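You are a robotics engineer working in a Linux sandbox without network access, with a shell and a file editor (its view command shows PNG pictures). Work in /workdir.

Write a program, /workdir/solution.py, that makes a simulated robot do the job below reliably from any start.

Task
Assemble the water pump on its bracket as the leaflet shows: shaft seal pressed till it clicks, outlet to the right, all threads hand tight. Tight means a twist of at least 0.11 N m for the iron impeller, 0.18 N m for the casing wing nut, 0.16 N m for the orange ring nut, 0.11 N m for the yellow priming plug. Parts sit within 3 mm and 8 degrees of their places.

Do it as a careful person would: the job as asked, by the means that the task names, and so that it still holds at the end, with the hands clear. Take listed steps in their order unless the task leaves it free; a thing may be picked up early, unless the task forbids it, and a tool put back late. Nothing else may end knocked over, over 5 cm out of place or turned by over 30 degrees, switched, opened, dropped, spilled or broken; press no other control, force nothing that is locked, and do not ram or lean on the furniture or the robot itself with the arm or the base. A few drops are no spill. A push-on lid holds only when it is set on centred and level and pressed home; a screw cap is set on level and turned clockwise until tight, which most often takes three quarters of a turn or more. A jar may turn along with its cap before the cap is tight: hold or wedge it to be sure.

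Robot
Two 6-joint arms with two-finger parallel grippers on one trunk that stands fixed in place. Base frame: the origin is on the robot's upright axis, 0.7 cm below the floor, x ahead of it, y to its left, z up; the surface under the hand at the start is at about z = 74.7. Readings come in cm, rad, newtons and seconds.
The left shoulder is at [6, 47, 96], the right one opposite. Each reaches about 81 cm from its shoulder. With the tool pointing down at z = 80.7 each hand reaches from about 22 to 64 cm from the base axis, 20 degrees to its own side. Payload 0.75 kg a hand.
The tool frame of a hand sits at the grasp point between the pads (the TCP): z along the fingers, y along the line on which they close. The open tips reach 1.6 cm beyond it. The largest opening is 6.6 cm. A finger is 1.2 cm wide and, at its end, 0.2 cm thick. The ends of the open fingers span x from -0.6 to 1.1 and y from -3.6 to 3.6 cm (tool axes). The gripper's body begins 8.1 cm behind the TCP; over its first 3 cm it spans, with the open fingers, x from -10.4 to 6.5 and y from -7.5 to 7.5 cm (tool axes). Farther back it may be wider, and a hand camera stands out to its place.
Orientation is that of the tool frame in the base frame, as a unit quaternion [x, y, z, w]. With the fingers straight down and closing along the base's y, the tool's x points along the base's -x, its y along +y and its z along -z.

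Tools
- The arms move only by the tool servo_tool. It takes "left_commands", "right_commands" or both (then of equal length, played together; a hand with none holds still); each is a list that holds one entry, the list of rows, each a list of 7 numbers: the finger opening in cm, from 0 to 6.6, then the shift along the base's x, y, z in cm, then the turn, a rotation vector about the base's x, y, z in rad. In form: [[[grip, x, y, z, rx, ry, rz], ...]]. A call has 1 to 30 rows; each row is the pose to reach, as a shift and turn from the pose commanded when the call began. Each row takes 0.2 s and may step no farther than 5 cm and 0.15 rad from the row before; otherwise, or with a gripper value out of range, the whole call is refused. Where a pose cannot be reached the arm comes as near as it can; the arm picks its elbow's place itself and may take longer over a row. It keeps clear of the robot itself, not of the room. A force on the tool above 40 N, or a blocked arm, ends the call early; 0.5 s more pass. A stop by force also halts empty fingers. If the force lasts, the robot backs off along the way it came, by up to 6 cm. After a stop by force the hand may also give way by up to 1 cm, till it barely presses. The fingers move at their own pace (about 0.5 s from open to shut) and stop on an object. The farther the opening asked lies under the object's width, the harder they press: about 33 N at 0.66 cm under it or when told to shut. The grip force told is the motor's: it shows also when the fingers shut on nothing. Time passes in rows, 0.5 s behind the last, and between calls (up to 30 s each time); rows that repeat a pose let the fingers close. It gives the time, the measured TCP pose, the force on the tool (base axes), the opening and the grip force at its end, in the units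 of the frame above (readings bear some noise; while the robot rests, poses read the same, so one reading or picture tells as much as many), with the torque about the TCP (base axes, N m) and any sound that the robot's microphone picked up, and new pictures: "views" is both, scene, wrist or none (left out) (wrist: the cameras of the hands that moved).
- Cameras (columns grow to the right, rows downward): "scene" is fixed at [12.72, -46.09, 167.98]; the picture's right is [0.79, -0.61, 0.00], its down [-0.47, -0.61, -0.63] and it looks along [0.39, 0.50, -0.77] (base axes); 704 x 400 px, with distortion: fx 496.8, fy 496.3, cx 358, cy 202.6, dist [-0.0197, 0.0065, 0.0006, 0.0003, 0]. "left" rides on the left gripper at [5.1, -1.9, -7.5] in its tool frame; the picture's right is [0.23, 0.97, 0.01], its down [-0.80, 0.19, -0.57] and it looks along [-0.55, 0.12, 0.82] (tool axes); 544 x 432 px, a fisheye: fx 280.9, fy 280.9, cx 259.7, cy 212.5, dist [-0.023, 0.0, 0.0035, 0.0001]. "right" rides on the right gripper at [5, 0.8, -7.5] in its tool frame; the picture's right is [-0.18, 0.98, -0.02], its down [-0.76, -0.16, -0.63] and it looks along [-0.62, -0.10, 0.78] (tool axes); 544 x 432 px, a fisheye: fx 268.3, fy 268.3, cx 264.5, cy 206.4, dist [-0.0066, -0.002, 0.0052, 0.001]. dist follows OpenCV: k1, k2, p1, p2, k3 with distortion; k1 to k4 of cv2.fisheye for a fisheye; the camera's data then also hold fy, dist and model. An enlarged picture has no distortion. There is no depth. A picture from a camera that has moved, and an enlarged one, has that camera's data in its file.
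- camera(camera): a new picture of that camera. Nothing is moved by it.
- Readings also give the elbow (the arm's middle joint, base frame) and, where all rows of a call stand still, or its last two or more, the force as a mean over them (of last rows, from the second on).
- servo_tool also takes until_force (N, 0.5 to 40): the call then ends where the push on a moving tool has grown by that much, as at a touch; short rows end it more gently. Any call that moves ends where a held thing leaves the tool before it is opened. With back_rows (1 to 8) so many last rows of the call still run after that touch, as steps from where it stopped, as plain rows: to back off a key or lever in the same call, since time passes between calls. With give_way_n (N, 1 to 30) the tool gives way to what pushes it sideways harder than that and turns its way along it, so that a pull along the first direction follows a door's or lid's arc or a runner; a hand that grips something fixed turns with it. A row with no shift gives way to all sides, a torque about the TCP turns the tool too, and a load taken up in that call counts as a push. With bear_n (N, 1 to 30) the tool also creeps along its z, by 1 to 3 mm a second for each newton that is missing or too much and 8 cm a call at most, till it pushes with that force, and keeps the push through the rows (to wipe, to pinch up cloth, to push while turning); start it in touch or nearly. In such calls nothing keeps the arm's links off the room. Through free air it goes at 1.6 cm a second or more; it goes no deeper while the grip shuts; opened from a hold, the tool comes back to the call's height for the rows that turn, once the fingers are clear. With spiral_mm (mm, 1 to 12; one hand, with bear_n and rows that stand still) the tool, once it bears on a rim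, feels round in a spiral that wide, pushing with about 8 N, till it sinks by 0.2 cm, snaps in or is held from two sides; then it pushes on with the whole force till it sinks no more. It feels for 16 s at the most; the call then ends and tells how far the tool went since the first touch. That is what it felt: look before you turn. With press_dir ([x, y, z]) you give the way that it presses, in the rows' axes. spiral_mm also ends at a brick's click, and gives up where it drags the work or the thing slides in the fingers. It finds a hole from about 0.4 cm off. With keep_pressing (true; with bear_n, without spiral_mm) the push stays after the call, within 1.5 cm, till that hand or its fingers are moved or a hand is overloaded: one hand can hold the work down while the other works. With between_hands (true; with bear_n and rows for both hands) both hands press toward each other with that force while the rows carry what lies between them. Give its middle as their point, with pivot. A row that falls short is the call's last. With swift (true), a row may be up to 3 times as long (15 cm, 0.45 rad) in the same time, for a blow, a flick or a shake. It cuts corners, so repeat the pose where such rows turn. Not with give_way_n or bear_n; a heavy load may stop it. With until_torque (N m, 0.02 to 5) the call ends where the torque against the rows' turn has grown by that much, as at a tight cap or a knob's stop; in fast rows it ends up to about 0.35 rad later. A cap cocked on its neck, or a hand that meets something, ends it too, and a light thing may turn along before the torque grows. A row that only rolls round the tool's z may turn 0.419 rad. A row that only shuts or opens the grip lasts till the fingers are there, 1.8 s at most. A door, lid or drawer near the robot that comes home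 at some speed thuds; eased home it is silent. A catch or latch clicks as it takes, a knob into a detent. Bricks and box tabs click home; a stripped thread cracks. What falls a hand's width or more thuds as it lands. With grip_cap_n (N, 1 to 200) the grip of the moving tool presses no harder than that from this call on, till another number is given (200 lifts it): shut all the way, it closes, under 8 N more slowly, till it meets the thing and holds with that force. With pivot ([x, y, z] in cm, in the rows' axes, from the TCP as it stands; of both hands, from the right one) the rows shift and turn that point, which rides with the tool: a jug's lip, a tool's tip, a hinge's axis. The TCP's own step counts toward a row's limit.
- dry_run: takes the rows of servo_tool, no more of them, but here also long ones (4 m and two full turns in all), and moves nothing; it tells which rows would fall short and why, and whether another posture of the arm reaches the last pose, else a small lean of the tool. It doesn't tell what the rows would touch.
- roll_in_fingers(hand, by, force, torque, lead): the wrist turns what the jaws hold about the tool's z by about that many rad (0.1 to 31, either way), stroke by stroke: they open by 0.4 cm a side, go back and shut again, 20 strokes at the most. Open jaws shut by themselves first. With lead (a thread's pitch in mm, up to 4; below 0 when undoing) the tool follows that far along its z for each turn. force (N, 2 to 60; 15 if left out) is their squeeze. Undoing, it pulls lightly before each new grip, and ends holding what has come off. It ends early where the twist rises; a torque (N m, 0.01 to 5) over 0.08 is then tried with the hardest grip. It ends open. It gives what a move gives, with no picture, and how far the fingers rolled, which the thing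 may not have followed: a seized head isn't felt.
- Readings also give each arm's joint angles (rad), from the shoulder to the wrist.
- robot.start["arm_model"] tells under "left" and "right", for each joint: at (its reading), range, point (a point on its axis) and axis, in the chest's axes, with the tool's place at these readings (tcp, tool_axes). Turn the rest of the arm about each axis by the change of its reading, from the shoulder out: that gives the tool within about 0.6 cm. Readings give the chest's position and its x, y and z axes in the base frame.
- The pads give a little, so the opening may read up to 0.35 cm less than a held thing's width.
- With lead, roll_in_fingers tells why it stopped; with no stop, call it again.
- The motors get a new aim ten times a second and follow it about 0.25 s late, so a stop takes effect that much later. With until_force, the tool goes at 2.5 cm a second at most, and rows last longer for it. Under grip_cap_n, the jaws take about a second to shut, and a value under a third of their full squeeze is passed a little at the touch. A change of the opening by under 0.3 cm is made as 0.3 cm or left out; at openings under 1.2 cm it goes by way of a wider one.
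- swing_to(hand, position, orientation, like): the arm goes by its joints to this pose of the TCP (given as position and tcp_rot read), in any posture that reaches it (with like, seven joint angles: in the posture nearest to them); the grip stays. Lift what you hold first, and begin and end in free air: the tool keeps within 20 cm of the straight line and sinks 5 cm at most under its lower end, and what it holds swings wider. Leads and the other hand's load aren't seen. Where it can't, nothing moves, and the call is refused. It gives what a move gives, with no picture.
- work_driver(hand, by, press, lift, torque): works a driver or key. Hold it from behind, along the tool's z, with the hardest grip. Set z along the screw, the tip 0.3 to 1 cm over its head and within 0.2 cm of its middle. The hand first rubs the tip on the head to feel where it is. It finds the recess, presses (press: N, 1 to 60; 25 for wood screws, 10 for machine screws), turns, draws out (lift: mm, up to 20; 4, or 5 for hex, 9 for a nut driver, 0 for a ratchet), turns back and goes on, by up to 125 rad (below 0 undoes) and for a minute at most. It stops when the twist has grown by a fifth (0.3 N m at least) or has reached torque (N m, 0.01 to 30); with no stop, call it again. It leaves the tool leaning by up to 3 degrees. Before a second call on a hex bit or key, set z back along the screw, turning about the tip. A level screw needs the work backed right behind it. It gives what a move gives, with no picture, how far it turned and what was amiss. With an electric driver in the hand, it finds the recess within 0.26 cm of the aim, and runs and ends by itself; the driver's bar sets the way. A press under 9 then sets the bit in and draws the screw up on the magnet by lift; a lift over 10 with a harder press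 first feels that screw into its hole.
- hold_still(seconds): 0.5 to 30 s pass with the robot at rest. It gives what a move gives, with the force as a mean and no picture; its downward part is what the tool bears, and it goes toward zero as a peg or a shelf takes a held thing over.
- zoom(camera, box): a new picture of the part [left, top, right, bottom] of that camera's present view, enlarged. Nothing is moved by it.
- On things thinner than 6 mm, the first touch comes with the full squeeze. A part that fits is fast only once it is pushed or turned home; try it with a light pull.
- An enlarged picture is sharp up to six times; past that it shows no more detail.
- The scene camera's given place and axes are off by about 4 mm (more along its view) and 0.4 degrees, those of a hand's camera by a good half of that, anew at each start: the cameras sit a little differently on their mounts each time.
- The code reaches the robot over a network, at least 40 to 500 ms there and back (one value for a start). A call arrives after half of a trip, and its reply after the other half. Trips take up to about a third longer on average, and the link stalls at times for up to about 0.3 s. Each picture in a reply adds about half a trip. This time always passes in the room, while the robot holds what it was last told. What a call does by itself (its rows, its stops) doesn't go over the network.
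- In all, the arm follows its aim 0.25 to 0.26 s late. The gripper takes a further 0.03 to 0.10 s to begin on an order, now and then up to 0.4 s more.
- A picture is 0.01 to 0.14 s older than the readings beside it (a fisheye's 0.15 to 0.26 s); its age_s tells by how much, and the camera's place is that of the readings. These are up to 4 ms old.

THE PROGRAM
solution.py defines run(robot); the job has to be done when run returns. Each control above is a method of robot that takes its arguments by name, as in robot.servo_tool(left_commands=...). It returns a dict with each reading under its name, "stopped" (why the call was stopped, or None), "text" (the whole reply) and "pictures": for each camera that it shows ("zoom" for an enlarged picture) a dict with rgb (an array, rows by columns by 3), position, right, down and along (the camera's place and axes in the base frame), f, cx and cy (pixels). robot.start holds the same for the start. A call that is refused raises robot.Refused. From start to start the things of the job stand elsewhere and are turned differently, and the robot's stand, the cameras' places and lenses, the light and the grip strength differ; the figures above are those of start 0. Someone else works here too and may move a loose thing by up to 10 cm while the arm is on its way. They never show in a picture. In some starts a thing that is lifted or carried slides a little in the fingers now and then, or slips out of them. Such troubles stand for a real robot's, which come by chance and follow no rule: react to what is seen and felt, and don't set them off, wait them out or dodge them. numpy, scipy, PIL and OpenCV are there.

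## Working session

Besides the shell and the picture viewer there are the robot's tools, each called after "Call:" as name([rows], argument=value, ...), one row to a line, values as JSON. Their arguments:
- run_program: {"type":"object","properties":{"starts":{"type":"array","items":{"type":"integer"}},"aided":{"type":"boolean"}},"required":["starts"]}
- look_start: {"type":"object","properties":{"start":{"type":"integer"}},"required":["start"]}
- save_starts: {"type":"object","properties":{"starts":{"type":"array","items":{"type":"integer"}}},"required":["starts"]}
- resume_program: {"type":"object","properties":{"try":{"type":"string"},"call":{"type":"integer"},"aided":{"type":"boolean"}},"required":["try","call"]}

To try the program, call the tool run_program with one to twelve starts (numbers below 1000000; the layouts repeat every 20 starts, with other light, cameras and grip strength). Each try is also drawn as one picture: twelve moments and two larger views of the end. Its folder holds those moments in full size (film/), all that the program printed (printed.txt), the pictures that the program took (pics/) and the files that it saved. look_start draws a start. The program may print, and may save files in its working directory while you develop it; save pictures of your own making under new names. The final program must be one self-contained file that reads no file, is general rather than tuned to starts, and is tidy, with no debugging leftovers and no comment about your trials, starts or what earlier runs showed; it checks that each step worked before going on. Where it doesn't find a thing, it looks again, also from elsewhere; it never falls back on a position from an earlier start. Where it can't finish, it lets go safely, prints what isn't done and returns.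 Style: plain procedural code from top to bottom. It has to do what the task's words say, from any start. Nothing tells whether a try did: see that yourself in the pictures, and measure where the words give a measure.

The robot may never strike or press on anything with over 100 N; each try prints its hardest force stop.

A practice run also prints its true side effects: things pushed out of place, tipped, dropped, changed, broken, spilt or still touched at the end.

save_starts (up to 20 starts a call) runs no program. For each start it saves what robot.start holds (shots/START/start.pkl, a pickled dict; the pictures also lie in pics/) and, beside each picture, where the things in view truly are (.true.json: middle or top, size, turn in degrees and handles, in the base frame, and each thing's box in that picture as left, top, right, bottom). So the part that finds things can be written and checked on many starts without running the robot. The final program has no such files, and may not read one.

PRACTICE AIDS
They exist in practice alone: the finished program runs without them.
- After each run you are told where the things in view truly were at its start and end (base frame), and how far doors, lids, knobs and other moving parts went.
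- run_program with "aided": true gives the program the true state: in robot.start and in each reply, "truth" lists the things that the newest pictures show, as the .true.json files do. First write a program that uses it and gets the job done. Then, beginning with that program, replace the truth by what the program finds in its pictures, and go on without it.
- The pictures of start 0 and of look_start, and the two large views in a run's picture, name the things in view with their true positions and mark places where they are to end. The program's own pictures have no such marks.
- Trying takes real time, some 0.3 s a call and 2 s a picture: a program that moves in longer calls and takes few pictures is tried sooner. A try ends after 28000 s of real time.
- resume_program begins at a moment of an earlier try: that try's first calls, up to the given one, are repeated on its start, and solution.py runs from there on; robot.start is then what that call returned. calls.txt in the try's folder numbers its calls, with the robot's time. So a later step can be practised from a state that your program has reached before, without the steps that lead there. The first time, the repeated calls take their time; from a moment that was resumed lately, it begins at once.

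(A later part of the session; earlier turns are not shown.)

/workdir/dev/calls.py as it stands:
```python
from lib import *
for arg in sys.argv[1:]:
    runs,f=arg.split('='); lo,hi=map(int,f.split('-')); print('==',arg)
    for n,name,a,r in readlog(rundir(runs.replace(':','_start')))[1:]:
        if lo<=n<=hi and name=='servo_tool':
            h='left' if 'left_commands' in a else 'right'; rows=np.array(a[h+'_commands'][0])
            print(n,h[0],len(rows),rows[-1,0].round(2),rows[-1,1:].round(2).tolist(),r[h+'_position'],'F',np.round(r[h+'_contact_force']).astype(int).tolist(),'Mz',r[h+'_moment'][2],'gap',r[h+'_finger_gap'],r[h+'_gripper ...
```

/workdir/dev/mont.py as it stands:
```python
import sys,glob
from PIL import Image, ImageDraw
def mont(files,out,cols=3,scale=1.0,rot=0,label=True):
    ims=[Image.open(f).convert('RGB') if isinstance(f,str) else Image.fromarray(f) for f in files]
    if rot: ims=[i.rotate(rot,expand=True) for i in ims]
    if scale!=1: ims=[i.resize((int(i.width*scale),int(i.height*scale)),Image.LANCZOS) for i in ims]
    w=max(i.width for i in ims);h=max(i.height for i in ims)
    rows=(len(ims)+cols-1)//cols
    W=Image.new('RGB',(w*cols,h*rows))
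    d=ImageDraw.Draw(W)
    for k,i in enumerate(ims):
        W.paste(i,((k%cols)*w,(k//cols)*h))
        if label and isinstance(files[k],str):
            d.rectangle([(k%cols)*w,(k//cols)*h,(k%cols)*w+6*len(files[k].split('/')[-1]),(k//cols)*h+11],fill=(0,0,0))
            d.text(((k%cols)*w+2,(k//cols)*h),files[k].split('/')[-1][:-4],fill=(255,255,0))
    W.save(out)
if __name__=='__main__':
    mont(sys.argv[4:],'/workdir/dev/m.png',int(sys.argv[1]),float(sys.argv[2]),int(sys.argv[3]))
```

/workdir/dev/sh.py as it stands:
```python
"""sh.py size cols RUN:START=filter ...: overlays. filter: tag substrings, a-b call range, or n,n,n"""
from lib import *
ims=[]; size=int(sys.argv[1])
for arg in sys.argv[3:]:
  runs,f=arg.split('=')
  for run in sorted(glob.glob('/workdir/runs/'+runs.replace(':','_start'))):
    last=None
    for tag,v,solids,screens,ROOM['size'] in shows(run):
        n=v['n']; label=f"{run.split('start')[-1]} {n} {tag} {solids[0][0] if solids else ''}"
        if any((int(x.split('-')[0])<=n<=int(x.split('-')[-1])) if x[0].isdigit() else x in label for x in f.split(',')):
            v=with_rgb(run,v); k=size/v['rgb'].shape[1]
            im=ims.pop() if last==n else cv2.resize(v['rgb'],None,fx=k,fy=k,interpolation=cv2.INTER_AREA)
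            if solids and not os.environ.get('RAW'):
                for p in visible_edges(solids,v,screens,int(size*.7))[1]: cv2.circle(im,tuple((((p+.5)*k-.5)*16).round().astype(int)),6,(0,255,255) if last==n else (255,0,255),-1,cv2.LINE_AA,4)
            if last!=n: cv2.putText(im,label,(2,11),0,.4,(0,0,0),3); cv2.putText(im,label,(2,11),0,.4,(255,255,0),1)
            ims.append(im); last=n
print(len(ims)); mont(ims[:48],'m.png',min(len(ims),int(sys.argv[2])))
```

```bash
cd /workdir/dev; cat src/20_motion.py; cat src/14_solids.py
```

```text
# ---------------------------------------------------------------- motion

def joints_now(hand):
    return inverse(hand, read_pose(hand))


def joints_for(hand, pose):
    return inverse(hand, as_read(hand, pose))


def lag_of(joints):
    """How far friction keeps each moving joint behind its aim."""
    return np.array([0.0015, 0.75 * abs(sag_of(joints)[1]), 0.003, 0, 0, 0])


def sag_of(joints):
    """How far the arm's weight draws each joint past its aim."""
    upper, lower = np.sin(joints[1] + ELBOW_CRANK), np.sin(joints[1] + joints[2])
    return np.array([0, 0.0165 * upper + 0.0095 * lower + 0.0008, 0.004 * lower, 0, 0, 0])


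def play(hand, aims, grip=None, **options):
    """Command a run of aims, one a row, and a finger opening. Returns why the arm stopped short, if it did."""
    arm, aims = ARM[hand], np.reshape(aims, (-1, 4, 4))
    arm["grip"] = arm["grip"] if grip is None else float(np.clip(grip, 0, FULL_OPEN))
    for first in range(0, len(aims), 30):
        twists = twist_between(arm["aim"], aims[first:first + 30])
        rows = np.c_[np.full(len(twists), arm["grip"]), twists[:, 3:], twists[:, :3]].round(6).tolist()
        reply = command("servo_tool", **{hand + "_commands": [rows]}, **options)
        if reply["stopped"] or tail(reply): say('!!', tail(reply))
        if reply["stopped"] or "out of reach" in reply["text"]:
            arm.update(aim=read_pose(hand), slack=lag_of(joints_now(hand)))
            return reply["stopped"] or "out of reach"
        arm["aim"] = nudged(arm["aim"], twists[-1])
    return ""


def paced(poses, pace):
    """Thin a dense run of poses out to rows of at most that many cm, easing in and out."""
    steps = twist_between(poses[:-1], poses[1:])
    cost = np.maximum(norm(steps[:, :3], axis=1) / min(0.13, 0.12 * pace), norm(steps[:, 3:], axis=1) / max(pace, 1.0))
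    along = np.r_[0, np.cumsum(cost)]
    ease = min(0.4, along[-1] / 3)
    marks = np.linspace(ease, along[-1] - ease, int(np.ceil(along[-1] - 2 * ease)) + 1)
    return poses[np.r_[np.searchsorted(along, marks) if along[-1] > 0.5 else [], len(poses) - 1].astype(int)]


def follow(hand, stations, grip=None, pace=3.5, trust=0.8, **options):
    """Move the joints through the stations in spite of friction and sag; shift the believed aim by a share of what was missed."""
    arm, aims = ARM[hand], []
    stations = np.vstack([inverse(hand, arm["aim"]) - arm["slack"] + sag_of(joints_now(hand)), stations])
    path = np.vstack([np.linspace(a, b, 2 + int(abs(b - a).max() / 0.0012)) for a, b in zip(stations, stations[1:])])
    for joints, step in zip(path, np.diff(path, axis=0, prepend=path[:1])):
        arm["slack"] = np.clip(arm["slack"] + 10 * step, -lag_of(joints), lag_of(joints))
        aims.append(joints + arm["slack"] - sag_of(joints))
    stopped = play(hand, paced(forward(hand, aims), pace), grip, **options)
    if not stopped:
        arm["aim"] = nudged(arm["aim"], trust * twist_between(forward(hand, path[-1]), read_pose(hand)))
    return stopped


def reckon_aim(hand):
    """Bring the believed aim nearer to the one that would hold the arm where it now is."""
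    arm, joints = ARM[hand], joints_now(hand)
    arm["aim"] = nudged(arm["aim"], 0.6 * twist_between(arm["aim"], forward(hand, joints + arm["slack"] - sag_of(joints))))


def swing(hand, goal, grip=None, pace=3.5):
    """Go to a true pose by the joints."""
    return follow(hand, joints_for(hand, goal), grip, pace)


def trim(hand, goal, grip=None):
    """One short step that brings the finger tips to their place in the goal, sparing joints that would have to turn back."""
    arm, joints, tip = ARM[hand], joints_now(hand), frame(shift=TIP)
    weight = np.repeat([50.0, 300.0], 3)
    slopes = twist_between(forward(hand, joints) @ tip, forward(hand, joints + 1e-4 * np.eye(6)) @ tip) * weight / 1e-4
    miss = twist_between(tool_pose(hand) @ tip, goal @ tip) * weight
    effort = np.array([60.0, 40, 40, 20, 20, 10])
    for _ in range(2):
        step = np.linalg.solve(slopes @ slopes.T + np.diag(effort ** 2), slopes @ miss)
        effort[step * arm["slack"] < 0] *= np.array([3, 20, 2, 1, 1, 1])[step * arm["slack"] < 0]
    step *= min(1, 0.03 / (abs(step).max() + 1e-9))
    slack = np.clip(arm["slack"] + np.array([1, 10, 1, 0, 0, 0]) * step * (abs(step) > 0.0005), -lag_of(joints), lag_of(joints))
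    aim = inverse(hand, arm["aim"]) + step + slack - arm["slack"]
    arm["slack"] = slack
    return play(hand, forward(hand, aim), grip)


def tip_miss(hand, goal):
    return carry_points(goal, TIP) - carry_points(tool_pose(hand), TIP)


def bearing(hand, force=0.0):
    """Whether the motors tell of an upward push on the tool that is more than friction and that force."""
    return LINK["readings"][hand + "_contact_force"][2] > 7.5 + force


def settle(hand, goal, tolerance=0.05, tries=6):
    for _ in range(tries):
        if norm(tip_miss(hand, goal) * [1, 1, 0.4]) < tolerance or bearing(hand, 9):
            break
        trim(hand, goal)


def sink(hand, goal, step=0.15, steer=1.0, patience=0.1):
    """Go down in short steps, slower while off centre, to the goal or onto something. Returns the height left."""
    refused = 0.0
    for _ in range(70):
        miss = tip_miss(hand, goal)
        if miss[2] > -0.04 or refused > (patience if bearing(hand) else 2.0):
            break
        down = min(-miss[2], np.clip(1.7 * step - 1.2 * steer * norm(miss[:2]), step / 4, step))
        if trim(hand, shifted(goal, miss * [steer - 1, steer - 1, -1] - down * UP)):
            break
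        refused = max(0.0, refused + 0.8 * down - (tip_miss(hand, goal)[2] - miss[2]))
    return -tip_miss(hand, goal)[2]


# ---------------------------------------------------------------- keeping clear

def strain(hand, tools):
    """How awkward the tool pose(s) are for the arm; infinite where it cannot get there."""
    _, shoulder, elbow, twist, pitch, roll = np.moveaxis(inverse(hand, tools) - ARM[hand]["offsets"], -1, 0)
    values = np.stack([norm(wrist_offset(hand, tools), axis=-1), shoulder, elbow, abs(twist), pitch, pitch, abs(roll)], -1)
    easy, utmost = np.array([[55.5, 1.0, 2.5, 1.4, 0.65, 1.7, 2.2], [59.55, 1.21, 2.9, 2.6, 0.1, 2.1, 2.85]])
    shares = np.maximum((values - easy) / (utmost - easy), 0)
    return np.where(shares.max(-1) < 1, shares ** 2 @ [2.3, 3, 2, 2, 3.8, 2, 2] + 0.03 * abs(roll), np.inf)


@cache
def feelers(kind):
    """Points on a finger or on the gripper's body, densest at the finger's end."""
    points = np.vstack([piece_edges(SHAPES[kind][0], UP)[0], solid(kind)["skin"]])
    spacing = 0.3 * 2.0 ** np.digitize(-points[:, 2:], [1.2, 4.7]) if kind == "finger" else np.full((len(points), 1), 1.8)
    return points[np.unique(np.c_[np.round(points / spacing), spacing], axis=0, return_index=True)[1]]


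def gripper_points(gaps):
    fingers = [finger for gap in np.ravel(gaps) for finger in gripper_solids(np.eye(4), gap)[:2]]
    return np.vstack([*(carry_points(pose, feelers(kind)) for kind, pose in fingers), feelers("gripper")])


def room_at(points, without=None, most=3.0):
    """Distance of each point from the nearest thing or the robot's own platform, the bench aside."""
    room = np.minimum(ROOM["obstacles"].query(points, distance_upper_bound=most)[0],
                      np.max(points[..., ::2] - PLATFORM, axis=-1).clip(max=most))
    for kind, pose in standing(without):
        near = norm(points - middle_of(kind, pose), axis=-1) < 0.6 * norm(solid(kind)["high"] - solid(kind)["low"]) + most
        if near.any():
            room[near] = np.minimum(room[near], distance_to(kind, pose, points[near]))
    return room


def crowding(tools, gaps, without=None, margin=0.3, load=None):
    """For each tool pose, 0 where the gripper has all the room it wants at the opening(s) and 1 where it touches something."""
    if len(tools) > 200:
        return np.concatenate([crowding(some, gaps, without, margin, load) for some in np.array_split(tools, 8)])
    own = gripper_points(gaps)
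    if load:
        own = np.vstack([own, skin_of(load["kind"], load["held"])[::3]])
    points = carry_points(tools, own)
    studs = carry_points(inv(tools) @ BODY["bracket"]["pose"], STUD_ENDS * ROOM["size"])
    rooms = [(own, np.minimum(room_at(points, without), points[..., 2] - ROOM["bench"] + 0.3)),
             *((studs, distance_to(*piece, studs) - 0.25) for piece in gripper_solids(np.eye(4), np.max(gaps)))]
    return np.max([np.max(1 - room / np.minimum(margin + 0.12 * norm(spots - TIP, axis=-1), 2.5), axis=-1, initial=0.0)
                   for spots, room in rooms], axis=0)


def price_of(crowded):
    return 2 * crowded ** 2 + 60 * max(crowded - 0.8, 0)


def cheapest(costs, surcharge, patience=150):
    """Index and total of the cheapest choice, reckoning the surcharge only for those that may still win."""
    best = None, np.inf
    for flat in np.argsort(costs, axis=None)[:patience]:
        index = np.unravel_index(flat, costs.shape)
        if costs[index] >= best[1] - 0.1:
            break
        best = min(best, (index, costs[index] + surcharge(*index)), key=itemgetter(1))
    return best


def raised(hand, tool, height):
    """The tool pose lifted by that much, and drawn in as far as the arm needs."""
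    wrist = wrist_offset(hand, tool) + height * UP
    return shifted(tool, height * UP - unit(wrist * [1, 1, 0]) * max(0, norm(wrist) - 59.6))


def rise(hand, height, grip=None, pace=1.0):
    return follow(hand, [joints_for(hand, raised(hand, tool_pose(hand), share * height)) for share in (0.3, 0.6, 1)], grip, pace)


def travel(hand, goal, grip=None):
    """Go up, over and down to the goal, as low as the things on the way allow."""
    park(OTHER[hand])
    if folded(hand):
        park(hand)
    start, load, best = tool_pose(hand), load_of(hand), (np.inf, None)
    hanging = -UP * DROOP * bool(load and load["kind"] == "gasket")
    for height in (0, 5, 9, 13, 17, 22, 28):
        lifts = [max(ROOM["bench"] + height - pose[2, 3], least) for pose, least in ((start, 0), (goal, 1))]
        stations = joints_for(hand, np.array([start, raised(hand, start, lifts[0] / 2), raised(hand, start, lifts[0]),
                                              raised(hand, goal, lifts[1]), raised(hand, goal, lifts[1] / 2), goal]))
        way = shifted(paced(forward(hand, np.linspace(stations[2], stations[3], 200) + ARM[hand]["offsets"]), 2.0), hanging)
        best = min(best, (crowding(way, max(gap_of(hand), grip or 0), margin=2.5, load=load).max(), stations), key=itemgetter(0))
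        if best[0] < 0.2 or norm(twist_between(start, goal) * [10, 10, 6, 1, 1, 0]) < 1.5:
            break
    stopped = follow(hand, best[1][1:], grip, 2.5 if load else 3.5)
    if "left the tool" in stopped and not shut_on_nothing(hand):    # a soft part that is held lightly can seem lost
        travel(hand, goal, grip)
    elif stopped:
        raise Setback(f"the {hand} arm has not got to its goal: {stopped}")


def folded(hand):
    """Whether the elbow or the wrist has bent over to the wrong side."""
    angles = LINK["readings"][hand + "_joint angles"]
    return angles[3] < ELBOW_CRANK + 0.05 or angles[5] < 0


def park(hand):
    """Take the hand up and out of the way, and right the arm if it has folded over."""
    goal, start = leaning(ARM[hand]["shoulder"] + [24, 0, 6], 0.0, 0.1), LINK["robot"].start
    if norm(tool_pose(hand)[:3, 3] - goal[:3, 3]) > 8:
        lifted = raised(hand, tool_pose(hand), max(0, goal[2, 3] - 6 - tool_pose(hand)[2, 3]))
        follow(hand, joints_for(hand, np.array([lifted, goal])))
    if folded(hand):
        command("swing_to", hand=hand, position=goal[:3, 3].tolist(), orientation=list(start[hand + "_tcp_rot"]),
                like=[0, *start[hand + "_joint angles"][1:6], 0])
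        ARM[hand].update(aim=read_pose(hand), slack=np.zeros(6))


def viewpoint(point, distance, hands=HANDS, wish=None):
    """A hand and its pose for a free look at the point, from about the direction that is wished for."""
    direction, lean = combinations(np.arange(0, 2 * np.pi, np.pi / 12), np.arange(-0.45, 0.8, 0.15))
    ray = unit(np.array([-0.3, 0, 1]))
    tools = np.array([leaning(point, direction, lean) @ frame(shift=-ARM[hand]["mount"][:3, 3] - distance * ray)
                      for hand in hands])
    sides = -tools[0, :, :3, :3] @ ray
    costs = np.array([strain(hand, own) + 0.01 * norm(tool_pose(hand)[:3, 3] - point) for hand, own in zip(hands, tools)])
    costs += 4 * abs(sides[:, 2] - 0.85) if wish is None else 6 * norm(sides - unit(wish), axis=1)
    screens = [(kind, pose) for kind, pose in standing() if norm(middle_of(kind, pose)[:2] - point[:2]) > 2]

    def surcharge(side, number):
        line = point + np.outer(np.arange(2, distance, 0.7), sides[number])
        hidden = np.sum(ROOM["obstacles"].query(line)[0] < 1.2) + 4 * (not in_sight(point[None], line[-1], screens)[0])
        return min(hidden, 4) + price_of(crowding(tools[side, number], FULL_OPEN, margin=2.5))

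    index, cost = cheapest(costs, surcharge)
    if cost > 20:
        raise Setback("no hand can look there")
    return hands[index[0]], tools[index]


def look_at(point, radius, hands=HANDS, wish=None):
    """Take a hand's camera to where it sees that far round the point. Returns the hand."""
    hand, tool = viewpoint(point, 15 + radius, hands, wish)
    travel(hand, tool, FULL_OPEN)
    command("hold_still", seconds=0.5)
    return hand


# ---------------------------------------------------------------- solids

def lathe(outline, at=(0, 0, 0), turn=(0, 0, 0)):
    """A solid of revolution; the outline runs anticlockwise as radius, height, radius, height ..."""
    return dict(outline=np.reshape(outline, (-1, 2)).astype(float), half=0, pose=frame(turn, at))


def prism(outline, half, at=(0, 0, 0), turn=(0, 0, 0)):
    """An outline in x and z, drawn out by half to either side along y."""
    return dict(lathe(outline, at, turn), half=half)


def loft(*sections):
    """The convex solid through rectangles given as z, least x, greatest x, least y, greatest y."""
    corners = np.array([[(x0, y0, z), (x1, y0, z), (x1, y1, z), (x0, y1, z)] for z, x0, x1, y0, y1 in sections], float)
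    return dict(corners=corners, pose=np.eye(4))


def around(angles, *pieces):
    return [dict(piece, pose=spin(2, angle) @ piece["pose"]) for angle in angles for piece in pieces]


def piece_distance(piece, points):
    local = carry_points(inv(piece["pose"]), points).astype(np.float32)
    if "corners" in piece:
        planes = ConvexHull(piece["corners"].reshape(-1, 3)).equations.astype(np.float32)
        return reduce(np.maximum, (local @ plane[:3] + plane[3] for plane in planes))
    x, z = local[:, 0] if piece["half"] else np.hypot(local[:, 0], local[:, 1]), local[:, 2]
    nearest, inside = np.full(len(x), 1e4, np.float32), np.zeros(len(x), bool)
    for (x0, z0), (x1, z1) in zip(piece["outline"].tolist(), np.roll(piece["outline"], -1, 0).tolist()):
        dx, dz, u, v = x1 - x0, z1 - z0, x - x0, z - z0
        inside ^= ((z0 > z) != (z1 > z)) & ((v * dx - u * dz) * dz > 0)
        if piece["half"] or x0 or x1:
            share = np.clip((u * dx + v * dz) / (dx * dx + dz * dz), 0, 1)
            nearest = np.minimum(nearest, (u - share * dx) ** 2 + (v - share * dz) ** 2)
    distance = np.where(inside, -np.sqrt(nearest), np.sqrt(nearest))
    return np.maximum(distance, abs(local[:, 1]) - piece["half"]) if piece["half"] else distance


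def piece_edges(piece, eye):
    """Middles and spans of short bits of the piece's creases, and of its contour as seen from the eye."""
    curves = np.zeros((2, 0, 3))
    if "corners" in piece:
        corners = piece["corners"]
        ends = np.vstack([corners[:1], corners[:-1]]), np.vstack([np.roll(corners[:1], 1, 1), corners[1:]])
    else:
        corner, following = piece["outline"], np.roll(piece["outline"], -1, 0)
        normal = unit((following - corner)[:, ::-1] * [1, -1])
        sharp = corner[np.sum(normal * np.roll(normal, 1, 0), 1) < 0.9]
        if piece["half"]:
            ends = [np.vstack([np.insert(points, 1, side * piece["half"], 1) for points, side in run])
                    for run in ([(corner, 1), (corner, -1), (sharp, 1)], [(following, 1), (following, -1), (sharp, -1)])]
        else:
            def revolved(points, angles):
                return np.stack(np.broadcast_arrays(points[:, :1] * np.cos(angles), points[:, :1] * np.sin(angles),
                                                    points[:, 1:]), -1).reshape(-1, 3)

            x, y, z = carry_points(inv(piece["pose"]), eye)
            convex = normal[:, 0] > 0.1
            cosine = np.sum(normal * (corner - [0, z]), 1)[convex] / (normal[convex, 0] * np.hypot(x, y) + 1e-9)
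            angles = np.arctan2(y, x) + np.arccos(np.clip(cosine, -1, 1))[:, None] * [1, -1]
            last = np.where(abs(cosine[:, None]) < 1, following[convex], corner[convex])
            ends = revolved(corner[convex], angles), revolved(last, angles)
            angles = np.arange(120) * np.pi / 60
            curves = revolved(sharp, angles), revolved(sharp * [np.pi / 60, 0], angles + np.pi / 2)
    start, span = ends[0].reshape(-1, 1, 3), (ends[1] - ends[0]).reshape(-1, 1, 3) / 24
    points = np.vstack([curves[0], (start + span * np.arange(0.5, 24)[:, None]).reshape(-1, 3)])
    return carry_points(piece["pose"], points), np.vstack([curves[1], np.repeat(span[:, 0], 24, 0)]) @ piece["pose"][:3, :3].T


@cache
def solid(kind):
    """The kind's signed distance on a grid, its bounds, and points on its skin."""
    points = np.vstack([piece_edges(piece, 30 * UP)[0] for piece in SHAPES[kind]])
    low, high = points.min(0), points.max(0)
    cell = (np.prod(high - low + 0.5) / 1.5e5) ** (1 / 3)
    axes = [np.arange(a - 3 * cell, b + 4 * cell, cell) for a, b in zip(low, high)]
    nodes = np.column_stack(combinations(*axes))
    grid = reduce(np.minimum, (piece_distance(piece, nodes) for piece in SHAPES[kind]))
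    skin = nodes[abs(grid) < cell / 2]
    skin = skin[np.argsort(-norm(skin - (low + high) / 2, axis=1))]
    skin = skin[np.unique(np.round(skin / max(0.25, 3 * cell)), axis=0, return_index=True)[1]]
    return dict(grid=grid.reshape([len(axis) for axis in axes]), origin=low - 3 * cell, cell=cell, low=low, high=high, skin=skin)


def size_of(kind):
    return 1.0 if kind in ("finger", "gripper") else ROOM["size"]


def distance_to(kind, pose, points):
    """Signed distance of the points from a solid at the pose(s)."""
    shape, size = solid(kind), size_of(kind)
    index = (carry_points(inv(pose), points) / size - shape["origin"]) / shape["cell"]
    inner = np.clip(index, 0, np.array(shape["grid"].shape) - 1)
    near = ndimage.map_coordinates(shape["grid"], inner.reshape(-1, 3).T, order=1).reshape(inner.shape[:-1])
    return size * np.copysign(np.hypot(near, norm(index - inner, axis=-1) * shape["cell"]), near)


def skin_of(kind, pose):
    return carry_points(pose, solid(kind)["skin"] * size_of(kind))


def gripper_solids(tool, gap):
    tip, finger = tool @ frame(shift=TIP), frame(shift=[0, gap / 2, 0])
    return [("finger", tip @ finger), ("finger", tip @ np.diag([1.0, -1, 1, 1]) @ finger), ("gripper", tool)]


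def in_sight(points, eye, solids):
    """Which of the points no solid hides from the eye; right before the eye a near miss counts as a hit."""
    seen = np.ones(len(points), bool)
    rays = unit(eye - points)
    for kind, pose in solids:
        shape, far = solid(kind), norm(eye - points, axis=1) - (2.5 if kind == "gripper" else 1.0)
        offset = carry_points(pose, (shape["low"] + shape["high"]) / 2) - points
        ahead = np.sum(offset * rays, 1)
        chord = np.sqrt(np.maximum(norm(shape["high"] - shape["low"]) ** 2 / 3.6 - np.sum(offset ** 2, 1) + ahead ** 2, 0))
        along, end = np.maximum(ahead - chord, shape["cell"]), np.minimum(ahead + chord, far)
        for _ in range(30):
            live = np.flatnonzero(seen & (along < end))
            if not len(live):
                break
            distance = distance_to(kind, pose, points[live] + along[live, None] * rays[live])
            seen[live] = distance > np.where(along > far - 2.5, 0.25, -0.2 * shape["cell"])[live]
            along[live] += np.maximum(distance, 0.7 * shape["cell"] + 0.03 * along[live])
    return seen


def standing(without=None):
    """The known solids that no hand holds."""
    return [(body["kind"], body["pose"]) for name, body in BODY.items() if name != without and not body["hand"]]


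def assembly(without=None):
    return [(body["kind"], body["pose"]) for name, body in BODY.items() if name != without and body["mounted"]]


def load_of(hand):
    return next((body for body in BODY.values() if body["hand"] == hand), None)
```

```bash
cd /workdir/dev; python3 sh.py 300 6 035:281=1540-1660; ls /workdir/runs/035_start281 | head -50; cat offline.py
```

```text
18
calls.txt
film
film.png
log.pkl
out.txt
pics
printed.txt
shows.pkl
solution.py
state_1027.pkl
state_1298.pkl
state_1472.pkl
state_1487.pkl
state_1499.pkl
state_1540.pkl
state_1550.pkl
state_1583.pkl
state_1614.pkl
state_1644.pkl
state_1675.pkl
state_1706.pkl
state_1741.pkl
state_1771.pkl
state_1807.pkl
state_1844.pkl
state_1875.pkl
state_193.pkl
state_221.pkl
state_274.pkl
state_315.pkl
state_363.pkl
state_382.pkl
state_518.pkl
state_544.pkl
state_565.pkl
state_615.pkl
state_669.pkl
state_713.pkl
state_745.pkl
state_813.pkl
state_846.pkl

import glob, json
sys.path.insert(0, '/workdir/dev')
from mont import mont
def unpack(v): return dict(v, rgb=cv2.imdecode(v['jpg'], 1))
def readlog(run):
    f = open(run + '/log.pkl', 'rb'); out = []
    while True:
        try: out.append(pickle.load(f))
        except Exception: return out
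class Fake:
    def __init__(s, start): s.start = start
def truth_of(k):
    d = {}
    for c in ('scene', 'left', 'right'):
        for t in json.load(open(f'/workdir/shots/{k%20}/pics/000_{c}.true.json'))['things']: d[(t['name'], tuple(t['centre']))] = t
    return list(d.values())
def load_survey(k, n='010'):
    run=f'/workdir/runs/{n}_start{k}'; L=readlog(run); begin(Fake(L[0])); V=[unpack(v) for v in pickle.load(open(run+'/views.pkl','rb'))][:24]
    A,X,P,z=pickle.load(open(run+'/cal.pkl','rb')); [ARM[h].update(A[h]) for h in HANDS]; ROOM.update(bench=z,size=1.0,spots=X); BODY.clear()
    for v,(p,g,c) in zip(V,P): v.update(pose=p,grippers=g,clear=c)
    return V
STARTS=[0,101,102,103,106,108,111,113,115,116,118,119]
def plot(series, size=(480,360), title=''):
    im=np.full((size[1],size[0],3),255,np.uint8); P=np.vstack([np.c_[x,y] for x,y in series]); lo,hi=P.min(0),P.max(0)+1e-9
    for n,(x,y) in enumerate(series):
        p=((np.c_[x,y]-lo)/(hi-lo)*[size[0]-20,-(size[1]-40)]+[10,size[1]-15]).astype(np.int32); c=[(0,0,200),(200,0,0),(0,150,0),(0,0,0)][n%4]
        cv2.polylines(im,[p],False,c,1,cv2.LINE_AA)
        for q in p: cv2.circle(im,tuple(map(int,q)),2,c,-1)
    cv2.putText(im,f'{title} x {lo[0]:.2f}..{hi[0]:.2f} y {lo[1]:.2f}..{hi[1]:.2f}',(5,14),0,.45,(0,0,0),1,cv2.LINE_AA); return im
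def rundir(r): return sorted(glob.glob(f'/workdir/runs/{r}'))[-1]
def loadall(p):
    f = open(p, 'rb'); out = []
    while True:
        try: out.append(pickle.load(f))
        except Exception: return out
@cache
def picmap(run):
    ns = [x[0] for x in readlog(run)[1:] if x[3]['pictures']]
    files = sorted(glob.glob(run + '/pics/*.png'), key=lambda p: int(p.split('/')[-1].split('_')[0]))
    return dict(zip(ns, files[-len(ns):]))
def with_rgb(run, v):
    return dict(v, rgb=cv2.imread(picmap(run)[v['n']])[..., ::-1].copy())
def shows(run): return loadall(run + '/shows.pkl')
def load_state(run, n=None):
    S = sorted(glob.glob(run + '/state_*.pkl'), key=lambda p: int(p.split('_')[-1][:-4]))
    restore(Fake(pickle.load(open(run + '/log.pkl', 'rb'))), S[0] if n is None else f'{run}/state_{n}.pkl')
def tune(kind, make, x0, items, steps=(0.08, 0.04, 0.02), spread=(.02, .02, .02, .1, .1, .02)):
    """items: (view, pose, screens, size). coordinate search on the shape's numbers"""
    def score(x):
        SHAPES[kind] = make(*x); solid.cache_clear(); s = []
        for v, p, scr, ROOM['size'] in items: s.append(fit([(kind, p)], [dict(v, grippers={})], spread, scr, (4, 2, 1.5))[1])
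        return np.mean(s)
    for v, *_ in items: softened(v)
    x = np.array(x0, float); best = score(x); print('from', best)
    for st in steps:
        for _ in range(2):
            for i in range(len(x)):
                for sg in (1, -1):
                    y = x.copy(); y[i] += sg * st; s = score(y)
                    if s > best: x, best = y, s; break
    print(kind, x.round(3).tolist(), best); return x
def fake_layout(k, plug_dir=0.0):
    begin(Fake(pickle.load(open(f'/workdir/shots/{k}/start.pkl', 'rb')))); BODY.clear(); T = truth_of(k); n = 0
    ROOM.update(size=1.0, bench=np.percentile([t['foot_top_z'][0] for t in T if 'foot_top_z' in t], 25), obstacles=KDTree(np.zeros((1, 3))))
    for t in T:
        kind = KINDS.get(t['name']); yaw = np.radians(t.get('yaw', 0) + 90)
        if 'spanner' in t['name']: ROOM['obstacles'] = KDTree(np.array(t['centre']) + np.column_stack(combinations([-1.5, 0, 1.5], [-1.5, 0, 1.5], np.arange(-4, 4.6))))
        if not kind: continue
        R = spin(2, plug_dir) @ spin(1, QUARTER) if kind == 'plug' else spin(2, yaw)
        pose = frame(shift=t['centre']) @ R @ frame(shift=-(solid(kind)['low'] + solid(kind)['high']) / 2)
        n += kind == 'wing nut'
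        BODY[kind + f' {n}' * (kind == 'wing nut')] = dict(kind=kind, pose=pose, hand=None, mounted=False)
        if kind == 'gasket':
            BODY['bracket'] = dict(kind='bracket', hand=None, mounted=True, pose=frame(UP * yaw, [*t['centre'][:2], ROOM['bench'] + 3.25]) @ frame(shift=[-9.2, 19.6, 0]))
def views_from(run, a=0, b=10**9, count=30):
    start, *L = readlog(run); V = []; LINK['readings'] = start
    for n, name, args, r in L:
        if 'left_position' in r: LINK['readings'] = r
        if name == 'camera' and a <= n <= b and len(V) < count:
            DEV['n'] = n; V.append(with_rgb(run, as_view(args['camera'], r['pictures'][args['camera']])))
    return V
def truth_at(run, n=0):
    start, *L = readlog(run)
    return start['truth'] if n == 0 and start.get('truth') else truth_of(int(run.split('start')[-1]))
_load_state = load_state
def load_state(run, n=None):
    _load_state(run, n)
    if int(run.split('/')[-1][:3]) <= 24:
        for h in HANDS: ARM[h]['cast'] = (ARM[h]['cast'] * [1/1.2, 1/1.2, 1] + [0, 0, np.log(1.2)]).astype(np.float32)
```

View /workdir/dev/m.png

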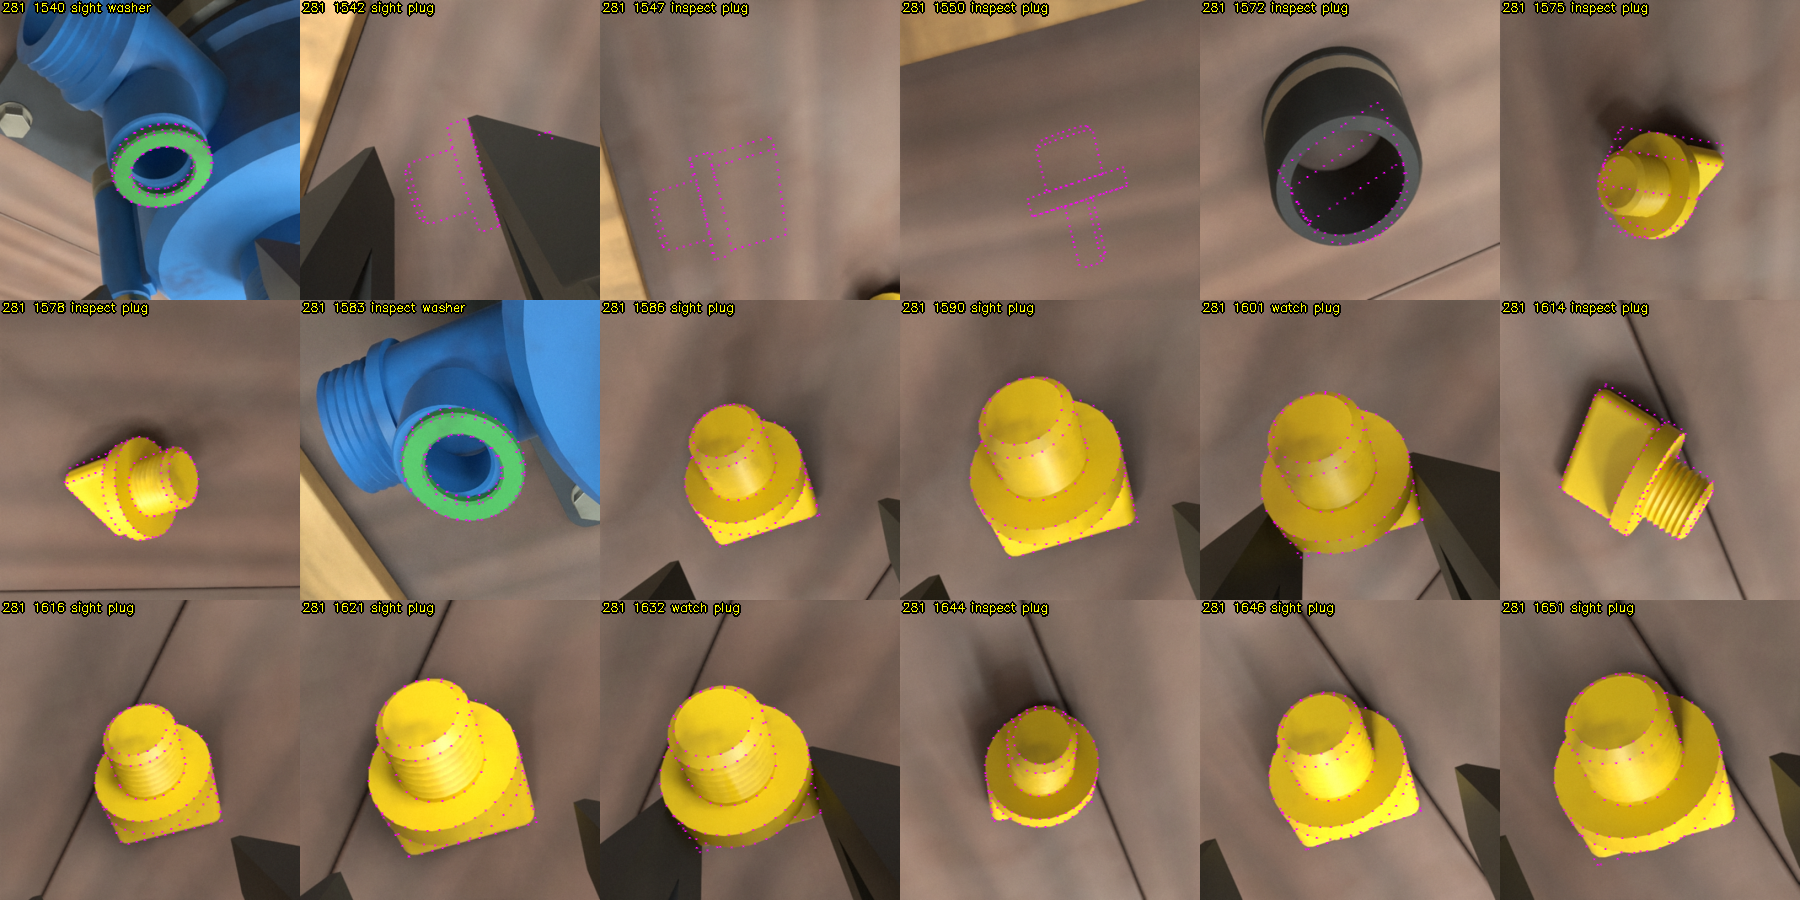

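```bash
cd /workdir/dev; ./lg 035:297 'SETBACK|STATE|!!' | tail -50; ./lg 035:295 '!!|SETBACK'; grep -i -B1 -A3 "hardest" /workdir/runs/035_start295/printed.txt | head
```

```text
== 035_start297
193 STATE seal mount
236 !! heard: snap
239 STATE shim mount
275 STATE impeller mount
461 !! (right hand): the torque grew by the amount asked
466 STATE gasket mount
513 STATE diffuser mount
515 SETBACK the diffuser is not where it was 
524 STATE diffuser find_again
546 STATE diffuser mount
597 STATE neck ring mount
610 !! (left hand): the held thing left the tool
633 STATE casing mount
669 STATE casing mount
735 STATE wing nut 1 mount
984 !! (left hand): the torque grew by the amount asked
989 STATE wing nut 2 mount
1238 STATE wing nut 3 mount
1399 !! (right hand): F 40 N 
1444 STATE wing nut 1 tighten_again
1465 STATE wing nut 2 tighten_again
1498 STATE washer mount
1550 STATE plug mount
1571 SETBACK something bars the way to the plug 
1573 !! (left hand): the arm was blocked (hand on something outside)
1575 !! left hand (row 11: joint 6 at its end (1 is at the shoulder); short by .4 
1583 STATE plug mount
1610 SETBACK the fingers have missed the plug 
1619 STATE plug find_again
1650 STATE plug mount
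1650 SETBACK no grip reaches the plug 
1660 STATE plug mount
1660 SETBACK no grip reaches the plug 
1670 STATE plug mount
1670 SETBACK no grip reaches the plug 
1680 STATE plug mount
1680 SETBACK no grip reaches the plug 
1680 SETBACK SKIPPED plug
1690 STATE valve mount
1741 STATE hose tail mount
1807 STATE ring nut mount
1936 !! (right hand): the torque grew by the amount asked
== 035_start295
248 !! heard: snap
981 !! (left hand): the torque grew by the amount asked
1348 !! (right hand): F 68 N 
2098 !! (left hand): the torque grew by the amount asked
```

```bash
cd /workdir/dev; ./lg 035:295 '.' 1300-1375 200; python3 calls.py 035:295=1338-1352; cat src/50_screw.py
```

```text
== 035_start295
1304 regrip [.19 .24 .54] [-.13 -.53 .81] 2.57 2.70
1305 twist left 55 lean 40 err [-.6 .3 .2 .7 -1.4 .4] Fz 1.50 Mz .17 gap 2.57 1.09
1307 TORQUE -.13 -.00 height .12 tilt 1 yaw 131 ([59.0, 1.0, 83.1], 131.0, 0)
1315 regrip [-.76 -.24 -.84] [-.26 -.58 -.82] 2.57 2.70
1316 twist right 25 lean 40 err [-.1 -.1 .1 .1 0 2.5] Fz 4.90 Mz .06 gap 2.57 .97
1318 TORQUE -.13 -.00 height .07 tilt 0 yaw 58 ([59.0, 1.0, 83.1], 58.0, 0)
1327 regrip [-.16 .66 -.86] [-1.09 -.32 -.89] 2.55 2.70
1328 twist left 60 lean 40 err [-.3 .6 -.1 .5 -.4 2.7] Fz 6.30 Mz .17 gap 2.55 .99
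1330 TORQUE -.13 -.00 height .06 tilt 1 yaw -50 ([59.0, 1.0, 83.0], -51.0, 0)
1338 regrip [-.4 -.74 -1.5 ] [.03 -.33 -.19] 2.57 2.70
1339 twist right 25 lean 40 err [.1 -.4 .1 0 .3 1.5] Fz 2.60 Mz .17 gap 2.57 2.57
1341 TORQUE .04 -.00 height .09 tilt 1 yaw -76 ([59.0, 1.0, 83.0], -77.0, 0)
1346 regrip [.64 -.49 -1.46] [-.63 1.02 -3.27] .94 2.17
1347 twist right 50 lean 47 err [-1.5 -.6 1.1 .8 -1.3 6.6] Fz 11.40 Mz .49 gap .94 .75
1348 !! (right hand): F 68 N 
1349 sight wing nut 2 [12.75 10.75 19.9 -.65 1.17 -1.71] -.17
1349 TORQUE .36 3.77 height -.08 tilt 17 yaw -106 ([59.0, 1.0, 83.0], -145.0, 0)
1351 SEATED wing nut 2 [.7 .5 0 .2 .1 .1] ([59.0, 1.0, 83.0], -145.0, 0)
1351 STATE wing nut 3 mount
1351 plan wing nut 3 .00 ('left', True, ([23., 23.]), (.2)) 1.07 
1354 sight wing nut 3 [.61 .72 -.72 .34 .95 .24] .17
1363 sight wing nut 3 [-.22 .39 -.07 -.03 .13 .02] .12
1367 at grip [1.99 -1.36 1.25] 3.40
1368 gap .17 .24 29.00
1370 watch [.6 1.1 .5 -.4 -1.5 .3] .12 .17
1372 watch [.2 -1.2 -.5 0 -.1 -.3] .14 sway [0 .5 .1] off [-.9 -.4 .4 1.4 1.2 28.9]
1375 watch [-.9 -.1 -.4 0 .1 .1] .12 sway [.3 .4 .2] off [.4 -.6 .6 -.7 -.6 17.1]
== 035:295=1338-1352
1338 r 2 0.0 [0.0, 0.0, 0.0, 0.0, 0.0, 0.0] [58.8, 0.81, 84.45] F [-16, -13, 1] Mz -0.04 gap 2.57 29.0
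1339 r 13 0.0 [-0.2, 0.18, -0.03, 0.01, 0.01, -0.43] [58.62, 0.98, 84.47] F [-14, -16, 3] Mz 0.17 gap 2.57 29.0
1340 r 2 3.75 [0.0, 0.0, 0.0, 0.0, 0.0, 0.0] [58.64, 0.91, 84.67] F [-11, -10, 1] Mz 0.01 gap 3.77 0.0
1342 r 6 3.75 [0.55, -0.4, 3.21, 0.2, 0.01, 0.32] [58.77, 0.51, 85.13] F [22, 17, -5] Mz 0.15 gap 3.77 0.1
1343 r 1 3.75 [-0.13, 0.21, -0.75, 0.0, -0.0, -0.01] [58.98, 0.52, 85.01] F [18, 12, -4] Mz 0.17 gap 3.77 0.0
1344 r 1 3.75 [-0.17, 0.08, -0.4, -0.0, -0.0, -0.0] [58.66, 0.7, 84.6] F [13, 9, -4] Mz 0.09 gap 3.77 0.1
1345 r 1 3.75 [0.18, -0.14, -0.09, -0.0, -0.01, -0.01] [58.74, 0.64, 84.53] F [10, 7, -4] Mz 0.06 gap 3.77 0.0
1346 r 2 0.0 [0.0, 0.0, 0.0, 0.0, 0.0, 0.0] [58.86, 0.49, 84.71] F [8, 5, 0] Mz -0.06 gap 0.94 29.0
1347 r 22 0.0 [-0.58, 0.35, -2.2, 0.02, 0.05, -0.84] [58.49, 0.89, 84.92] F [-19, -21, 11] Mz 0.49 gap 0.75 28.6
1348 r 2 3.75 [0.0, 0.0, 0.0, 0.0, 0.0, 0.0] [58.47, 0.15, 84.87] F [8, 12, 3] Mz -0.13 gap 2.33 0.0
1350 r 8 3.75 [0.21, 0.4, 6.23, 0.04, -0.03, 0.0] [58.93, 0.57, 88.82] F [3, 2, -7] Mz 0.2 gap 3.8 0.1
1352 r 22 3.75 [-28.93, -48.14, 10.24, -0.19, 0.73, 0.02] [30.6, -47.01, 102.66] F [9, 1, 2] Mz -0.01 gap 3.8 0.1


# ---------------------------------------------------------------- threads

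NOTCH = np.pi / 36    # strokes are planned in steps of this angle
TIGHT = {"impeller": 0.11, "wing nut": 0.18, "plug": 0.11, "ring nut": 0.16}    # N m
MARGIN = 0.13    # by how much a single reading of the twist has to be higher


def free_opening(kind):
    """The opening at which the fingers can turn round the part."""
    return grips_of(kind)[1][abs(grips_of(kind)[0][:, 2, 1]) < 0.1].max() + 1.0


def idle_turns(kind):
    """For each grip, through what angle it may slip before it drives the part by its wings."""
    tools, widths, _ = grips_of(kind, True)
    ahead = tools[:, 0, 1] * tools[:, 1, 1]
    return np.maximum(0.9 - ahead * np.where(widths > 1.5, 6, 1), 0) * (widths > 1) * (kind in WINGED)


def stroke_lengths(hand, name, place):
    """For each turn of the part at that place and each grip, through what angle the hand can turn it clockwise."""
    tools, widths, _ = grips_of(kind_of(name), True)
    poses = (frame(np.outer(NOTCH * np.arange(72), UP), place + 0.15 * UP)[:, None] @ tools).reshape(-1, 4, 4)
    _, first, same = np.unique(np.round(poses.reshape(-1, 16), 3) + 0.0, axis=0, return_index=True, return_inverse=True)
    fine = (strain(hand, shifted(poses[first], UP)) < 2.5) & (poses[first, 2, 2] < -0.52) & (abs(poses[first, 2, 1]) < 0.2)
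    fine[fine] = crowding(poses[first[fine]], free_opening(kind_of(name)), name) < 0.85
    for width in set(widths):
        own = fine & (widths[first % len(tools)] == width)
        fine[own] = crowding(poses[first[own]], width, name) < 0.85
    fine = fine[same].reshape(72, -1)
    return NOTCH * (np.cumprod([np.roll(fine, back, 0) for back in range(37)], 0).sum(0) - 1)


def regrip(hand, body, goal, width):
    """Shut the fingers anew on a part that sits on its thread. Returns whether they hold it as they should."""
    opening, ends = free_opening(body["kind"]), np.array([tool_pose(hand), goal])
    way = forward(hand, np.linspace(*inverse(hand, ends), 20))
    arch = np.outer(np.interp(range(20), [0, 2, 14, 19], [0.4, 0.9, 0.9, 0.7]), UP)
    way = shifted(way, np.linspace(*carry_points(ends, [TIP])[:, 0], 20) + arch - carry_points(way, [TIP])[:, 0])
    if norm(tip_miss(hand, goal)) > 1.5 or follow(hand, joints_for(hand, way), opening, trust=0.6):
        travel(hand, raised(hand, goal, depth_of(body, goal) + 1), opening)
    sink(hand, shifted(goal, 0.12 * UP), 0.4)
    settle(hand, goal, 0.13, 5)
    if norm(twist_between(tool_pose(hand), goal) * [4, 4, 4, 1, 1, 1]) > 0.9:
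        say('REGRIP off', twist_between(tool_pose(hand), goal) * [57, 57, 57, 10, 10, 10])
        return False
    before = tip_miss(hand, goal)
    reckon_aim(hand)
    squeeze(hand, 0)
    say('regrip', before * 10, tip_miss(hand, goal) * 10, gap_of(hand), width)
    if (1.2 if body["kind"] == "wing nut" else width) - 0.5 < gap_of(hand) < width + 0.4:
        body.update(hand=hand, held=inv(goal) @ body["pose"])
    else:
        say('REGRIP failed', gap_of(hand), width, tip_miss(hand, goal) * 10)
        squeeze(hand, opening)
    return body["hand"] == hand


def stroke(hand, body, angle, pace, press):
    """Turn the held part clockwise about its upright axis and let go under load. Returns the twist that it stood."""
    axis, gap = body["pose"][:3, 3], gap_of(hand)
    way = turned(shifted(body["pose"] @ inv(body["held"]), -press * UP), axis, np.linspace(0, -angle, 30))
    way = way[:max([4, *np.flatnonzero(strain(hand, way) < np.inf) + 1])]
    held_up = "torque" in follow(hand, joints_for(hand, way[1:]), pace=pace, trust=0.0, until_torque=TIGHT[body["kind"]] + MARGIN)
    if held_up:
        follow(hand, joints_for(hand, turned(tool_pose(hand), axis, -0.08)), trust=0.0)
    say('twist', hand, round(np.degrees(angle)), 'lean', round(np.degrees(np.pi - tilt_of(way[0]))), 'err', (twist_between(way[-1], tool_pose(hand)) * [57, 57, 57, 10, 10, 10]).round(1), 'Fz', LINK['readings'][hand + '_contact_force'][2], 'Mz', LINK['readings'][hand + '_moment'][2], 'gap', gap, gap_of(hand))
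    twist = (LINK["readings"][hand + "_moment"][2] + MARGIN * held_up) * (gap_of(hand) > gap - 0.35)
    let_go(hand, free_opening(body["kind"]))
    body["pose"] = frame(UP * yaw_of(body["pose"]), axis)
    return twist


def screw_home(hand, name, seat):
    """Turn the part down its thread, stroke by stroke, until it is tight. Returns the hand that did it."""
    body, axis = BODY[name], seat[:3, 3]
    kind = body["kind"]
    tools, widths, prices = grips_of(kind, True)
    lengths = np.array([stroke_lengths(own, name, axis) for own in HANDS])
    gains = 2 * np.sqrt(np.clip(lengths - idle_turns(kind), 0, 1.6)) + 0.3 * lengths
    merits = np.where(lengths > 0, gains - 0.4 * prices - 1.5 * (np.pi - tilt_of(tools)) ** 2, -np.inf)
    say('strokes', np.degrees(lengths.max(2).max(1)), 'least', np.degrees((lengths - idle_turns(kind)).max(2).min(1)))
    twists, firm, unseen, was_down = [0.1], 0, 0, body["pose"][2, 3] < axis[2] + 0.2
    for _ in range(90):
        height, notch = max(body["pose"][2, 3] - axis[2], 0), round(yaw_of(body["pose"]) / NOTCH) % 72
        body["pose"] = frame(UP * yaw_of(body["pose"]), axis + height * UP)
        if body["hand"]:
            side, grip = HANDS.index(hand), norm(tools - inv(body["held"]), axis=(1, 2)).argmin()
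        else:
            choices = merits[:, notch] + 0.7 * np.array([[own == hand] for own in HANDS])
            if choices.max() == -np.inf:
                raise Setback(f"no grip can turn the {name}")
            side, grip = np.unravel_index(choices.argmax(), choices.shape)
            hand = HANDS[side]
        firm_before, firm, slow = firm, 0, height < 0.25
        press = 0.15 if len(twists) > 1 or was_down or body["hand"] else 0.45    # harder until the thread has caught
        most, pace = (0.22, 0.3) if was_down and len(twists) < 5 else (1.8, 0.5) if slow else (3.1, 1.0)
        if body["hand"] or regrip(hand, body, turned(body["pose"], axis, -0.03) @ tools[grip], widths[grip]):
            twists.append(stroke(hand, body, np.clip(lengths[side, notch, grip], 0.2, most), pace, press))
            spare = twists[-1] - min(np.median(twists[:12]), 0.1 if was_down else 0.2) - TIGHT[kind]
            firm = (firm_before + 1 + 2 * spare / MARGIN) * (spare > 0)
        if not sight(hand, name, 0.1, True):
            rise(hand, depth_of(body, tool_pose(hand)) + 1.5)
            unseen += not sight(hand, name, 0.3, True)
        say('TORQUE', twists[-1] - np.median(twists[:12]), firm, 'height', body['pose'][2, 3] - axis[2], 'tilt', round(np.degrees(tilt_of(body['pose']))), 'yaw', round(np.degrees(yaw_of(body['pose']))), near_truth(body))
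        if unseen > 1 or not on_guide(name):
            raise Setback(f"the {name} is not on its thread")
        if firm >= 3 and body["pose"][2, 3] - axis[2] < min(0.15 + 0.02 * firm, 0.35):
            return hand
        if not firm and abs(wrapped(yaw_of(body["pose"]) - notch * NOTCH, np.pi if slow else 2 * np.pi)) < 0.2:
            merits[side] -= 0.3 * (norm(tools - tools[grip], axis=(1, 2)) < 0.6) + 0.3 * (abs(widths - widths[grip]) < 0.1)
    raise Setback(f"the {name} does not get tight")
```

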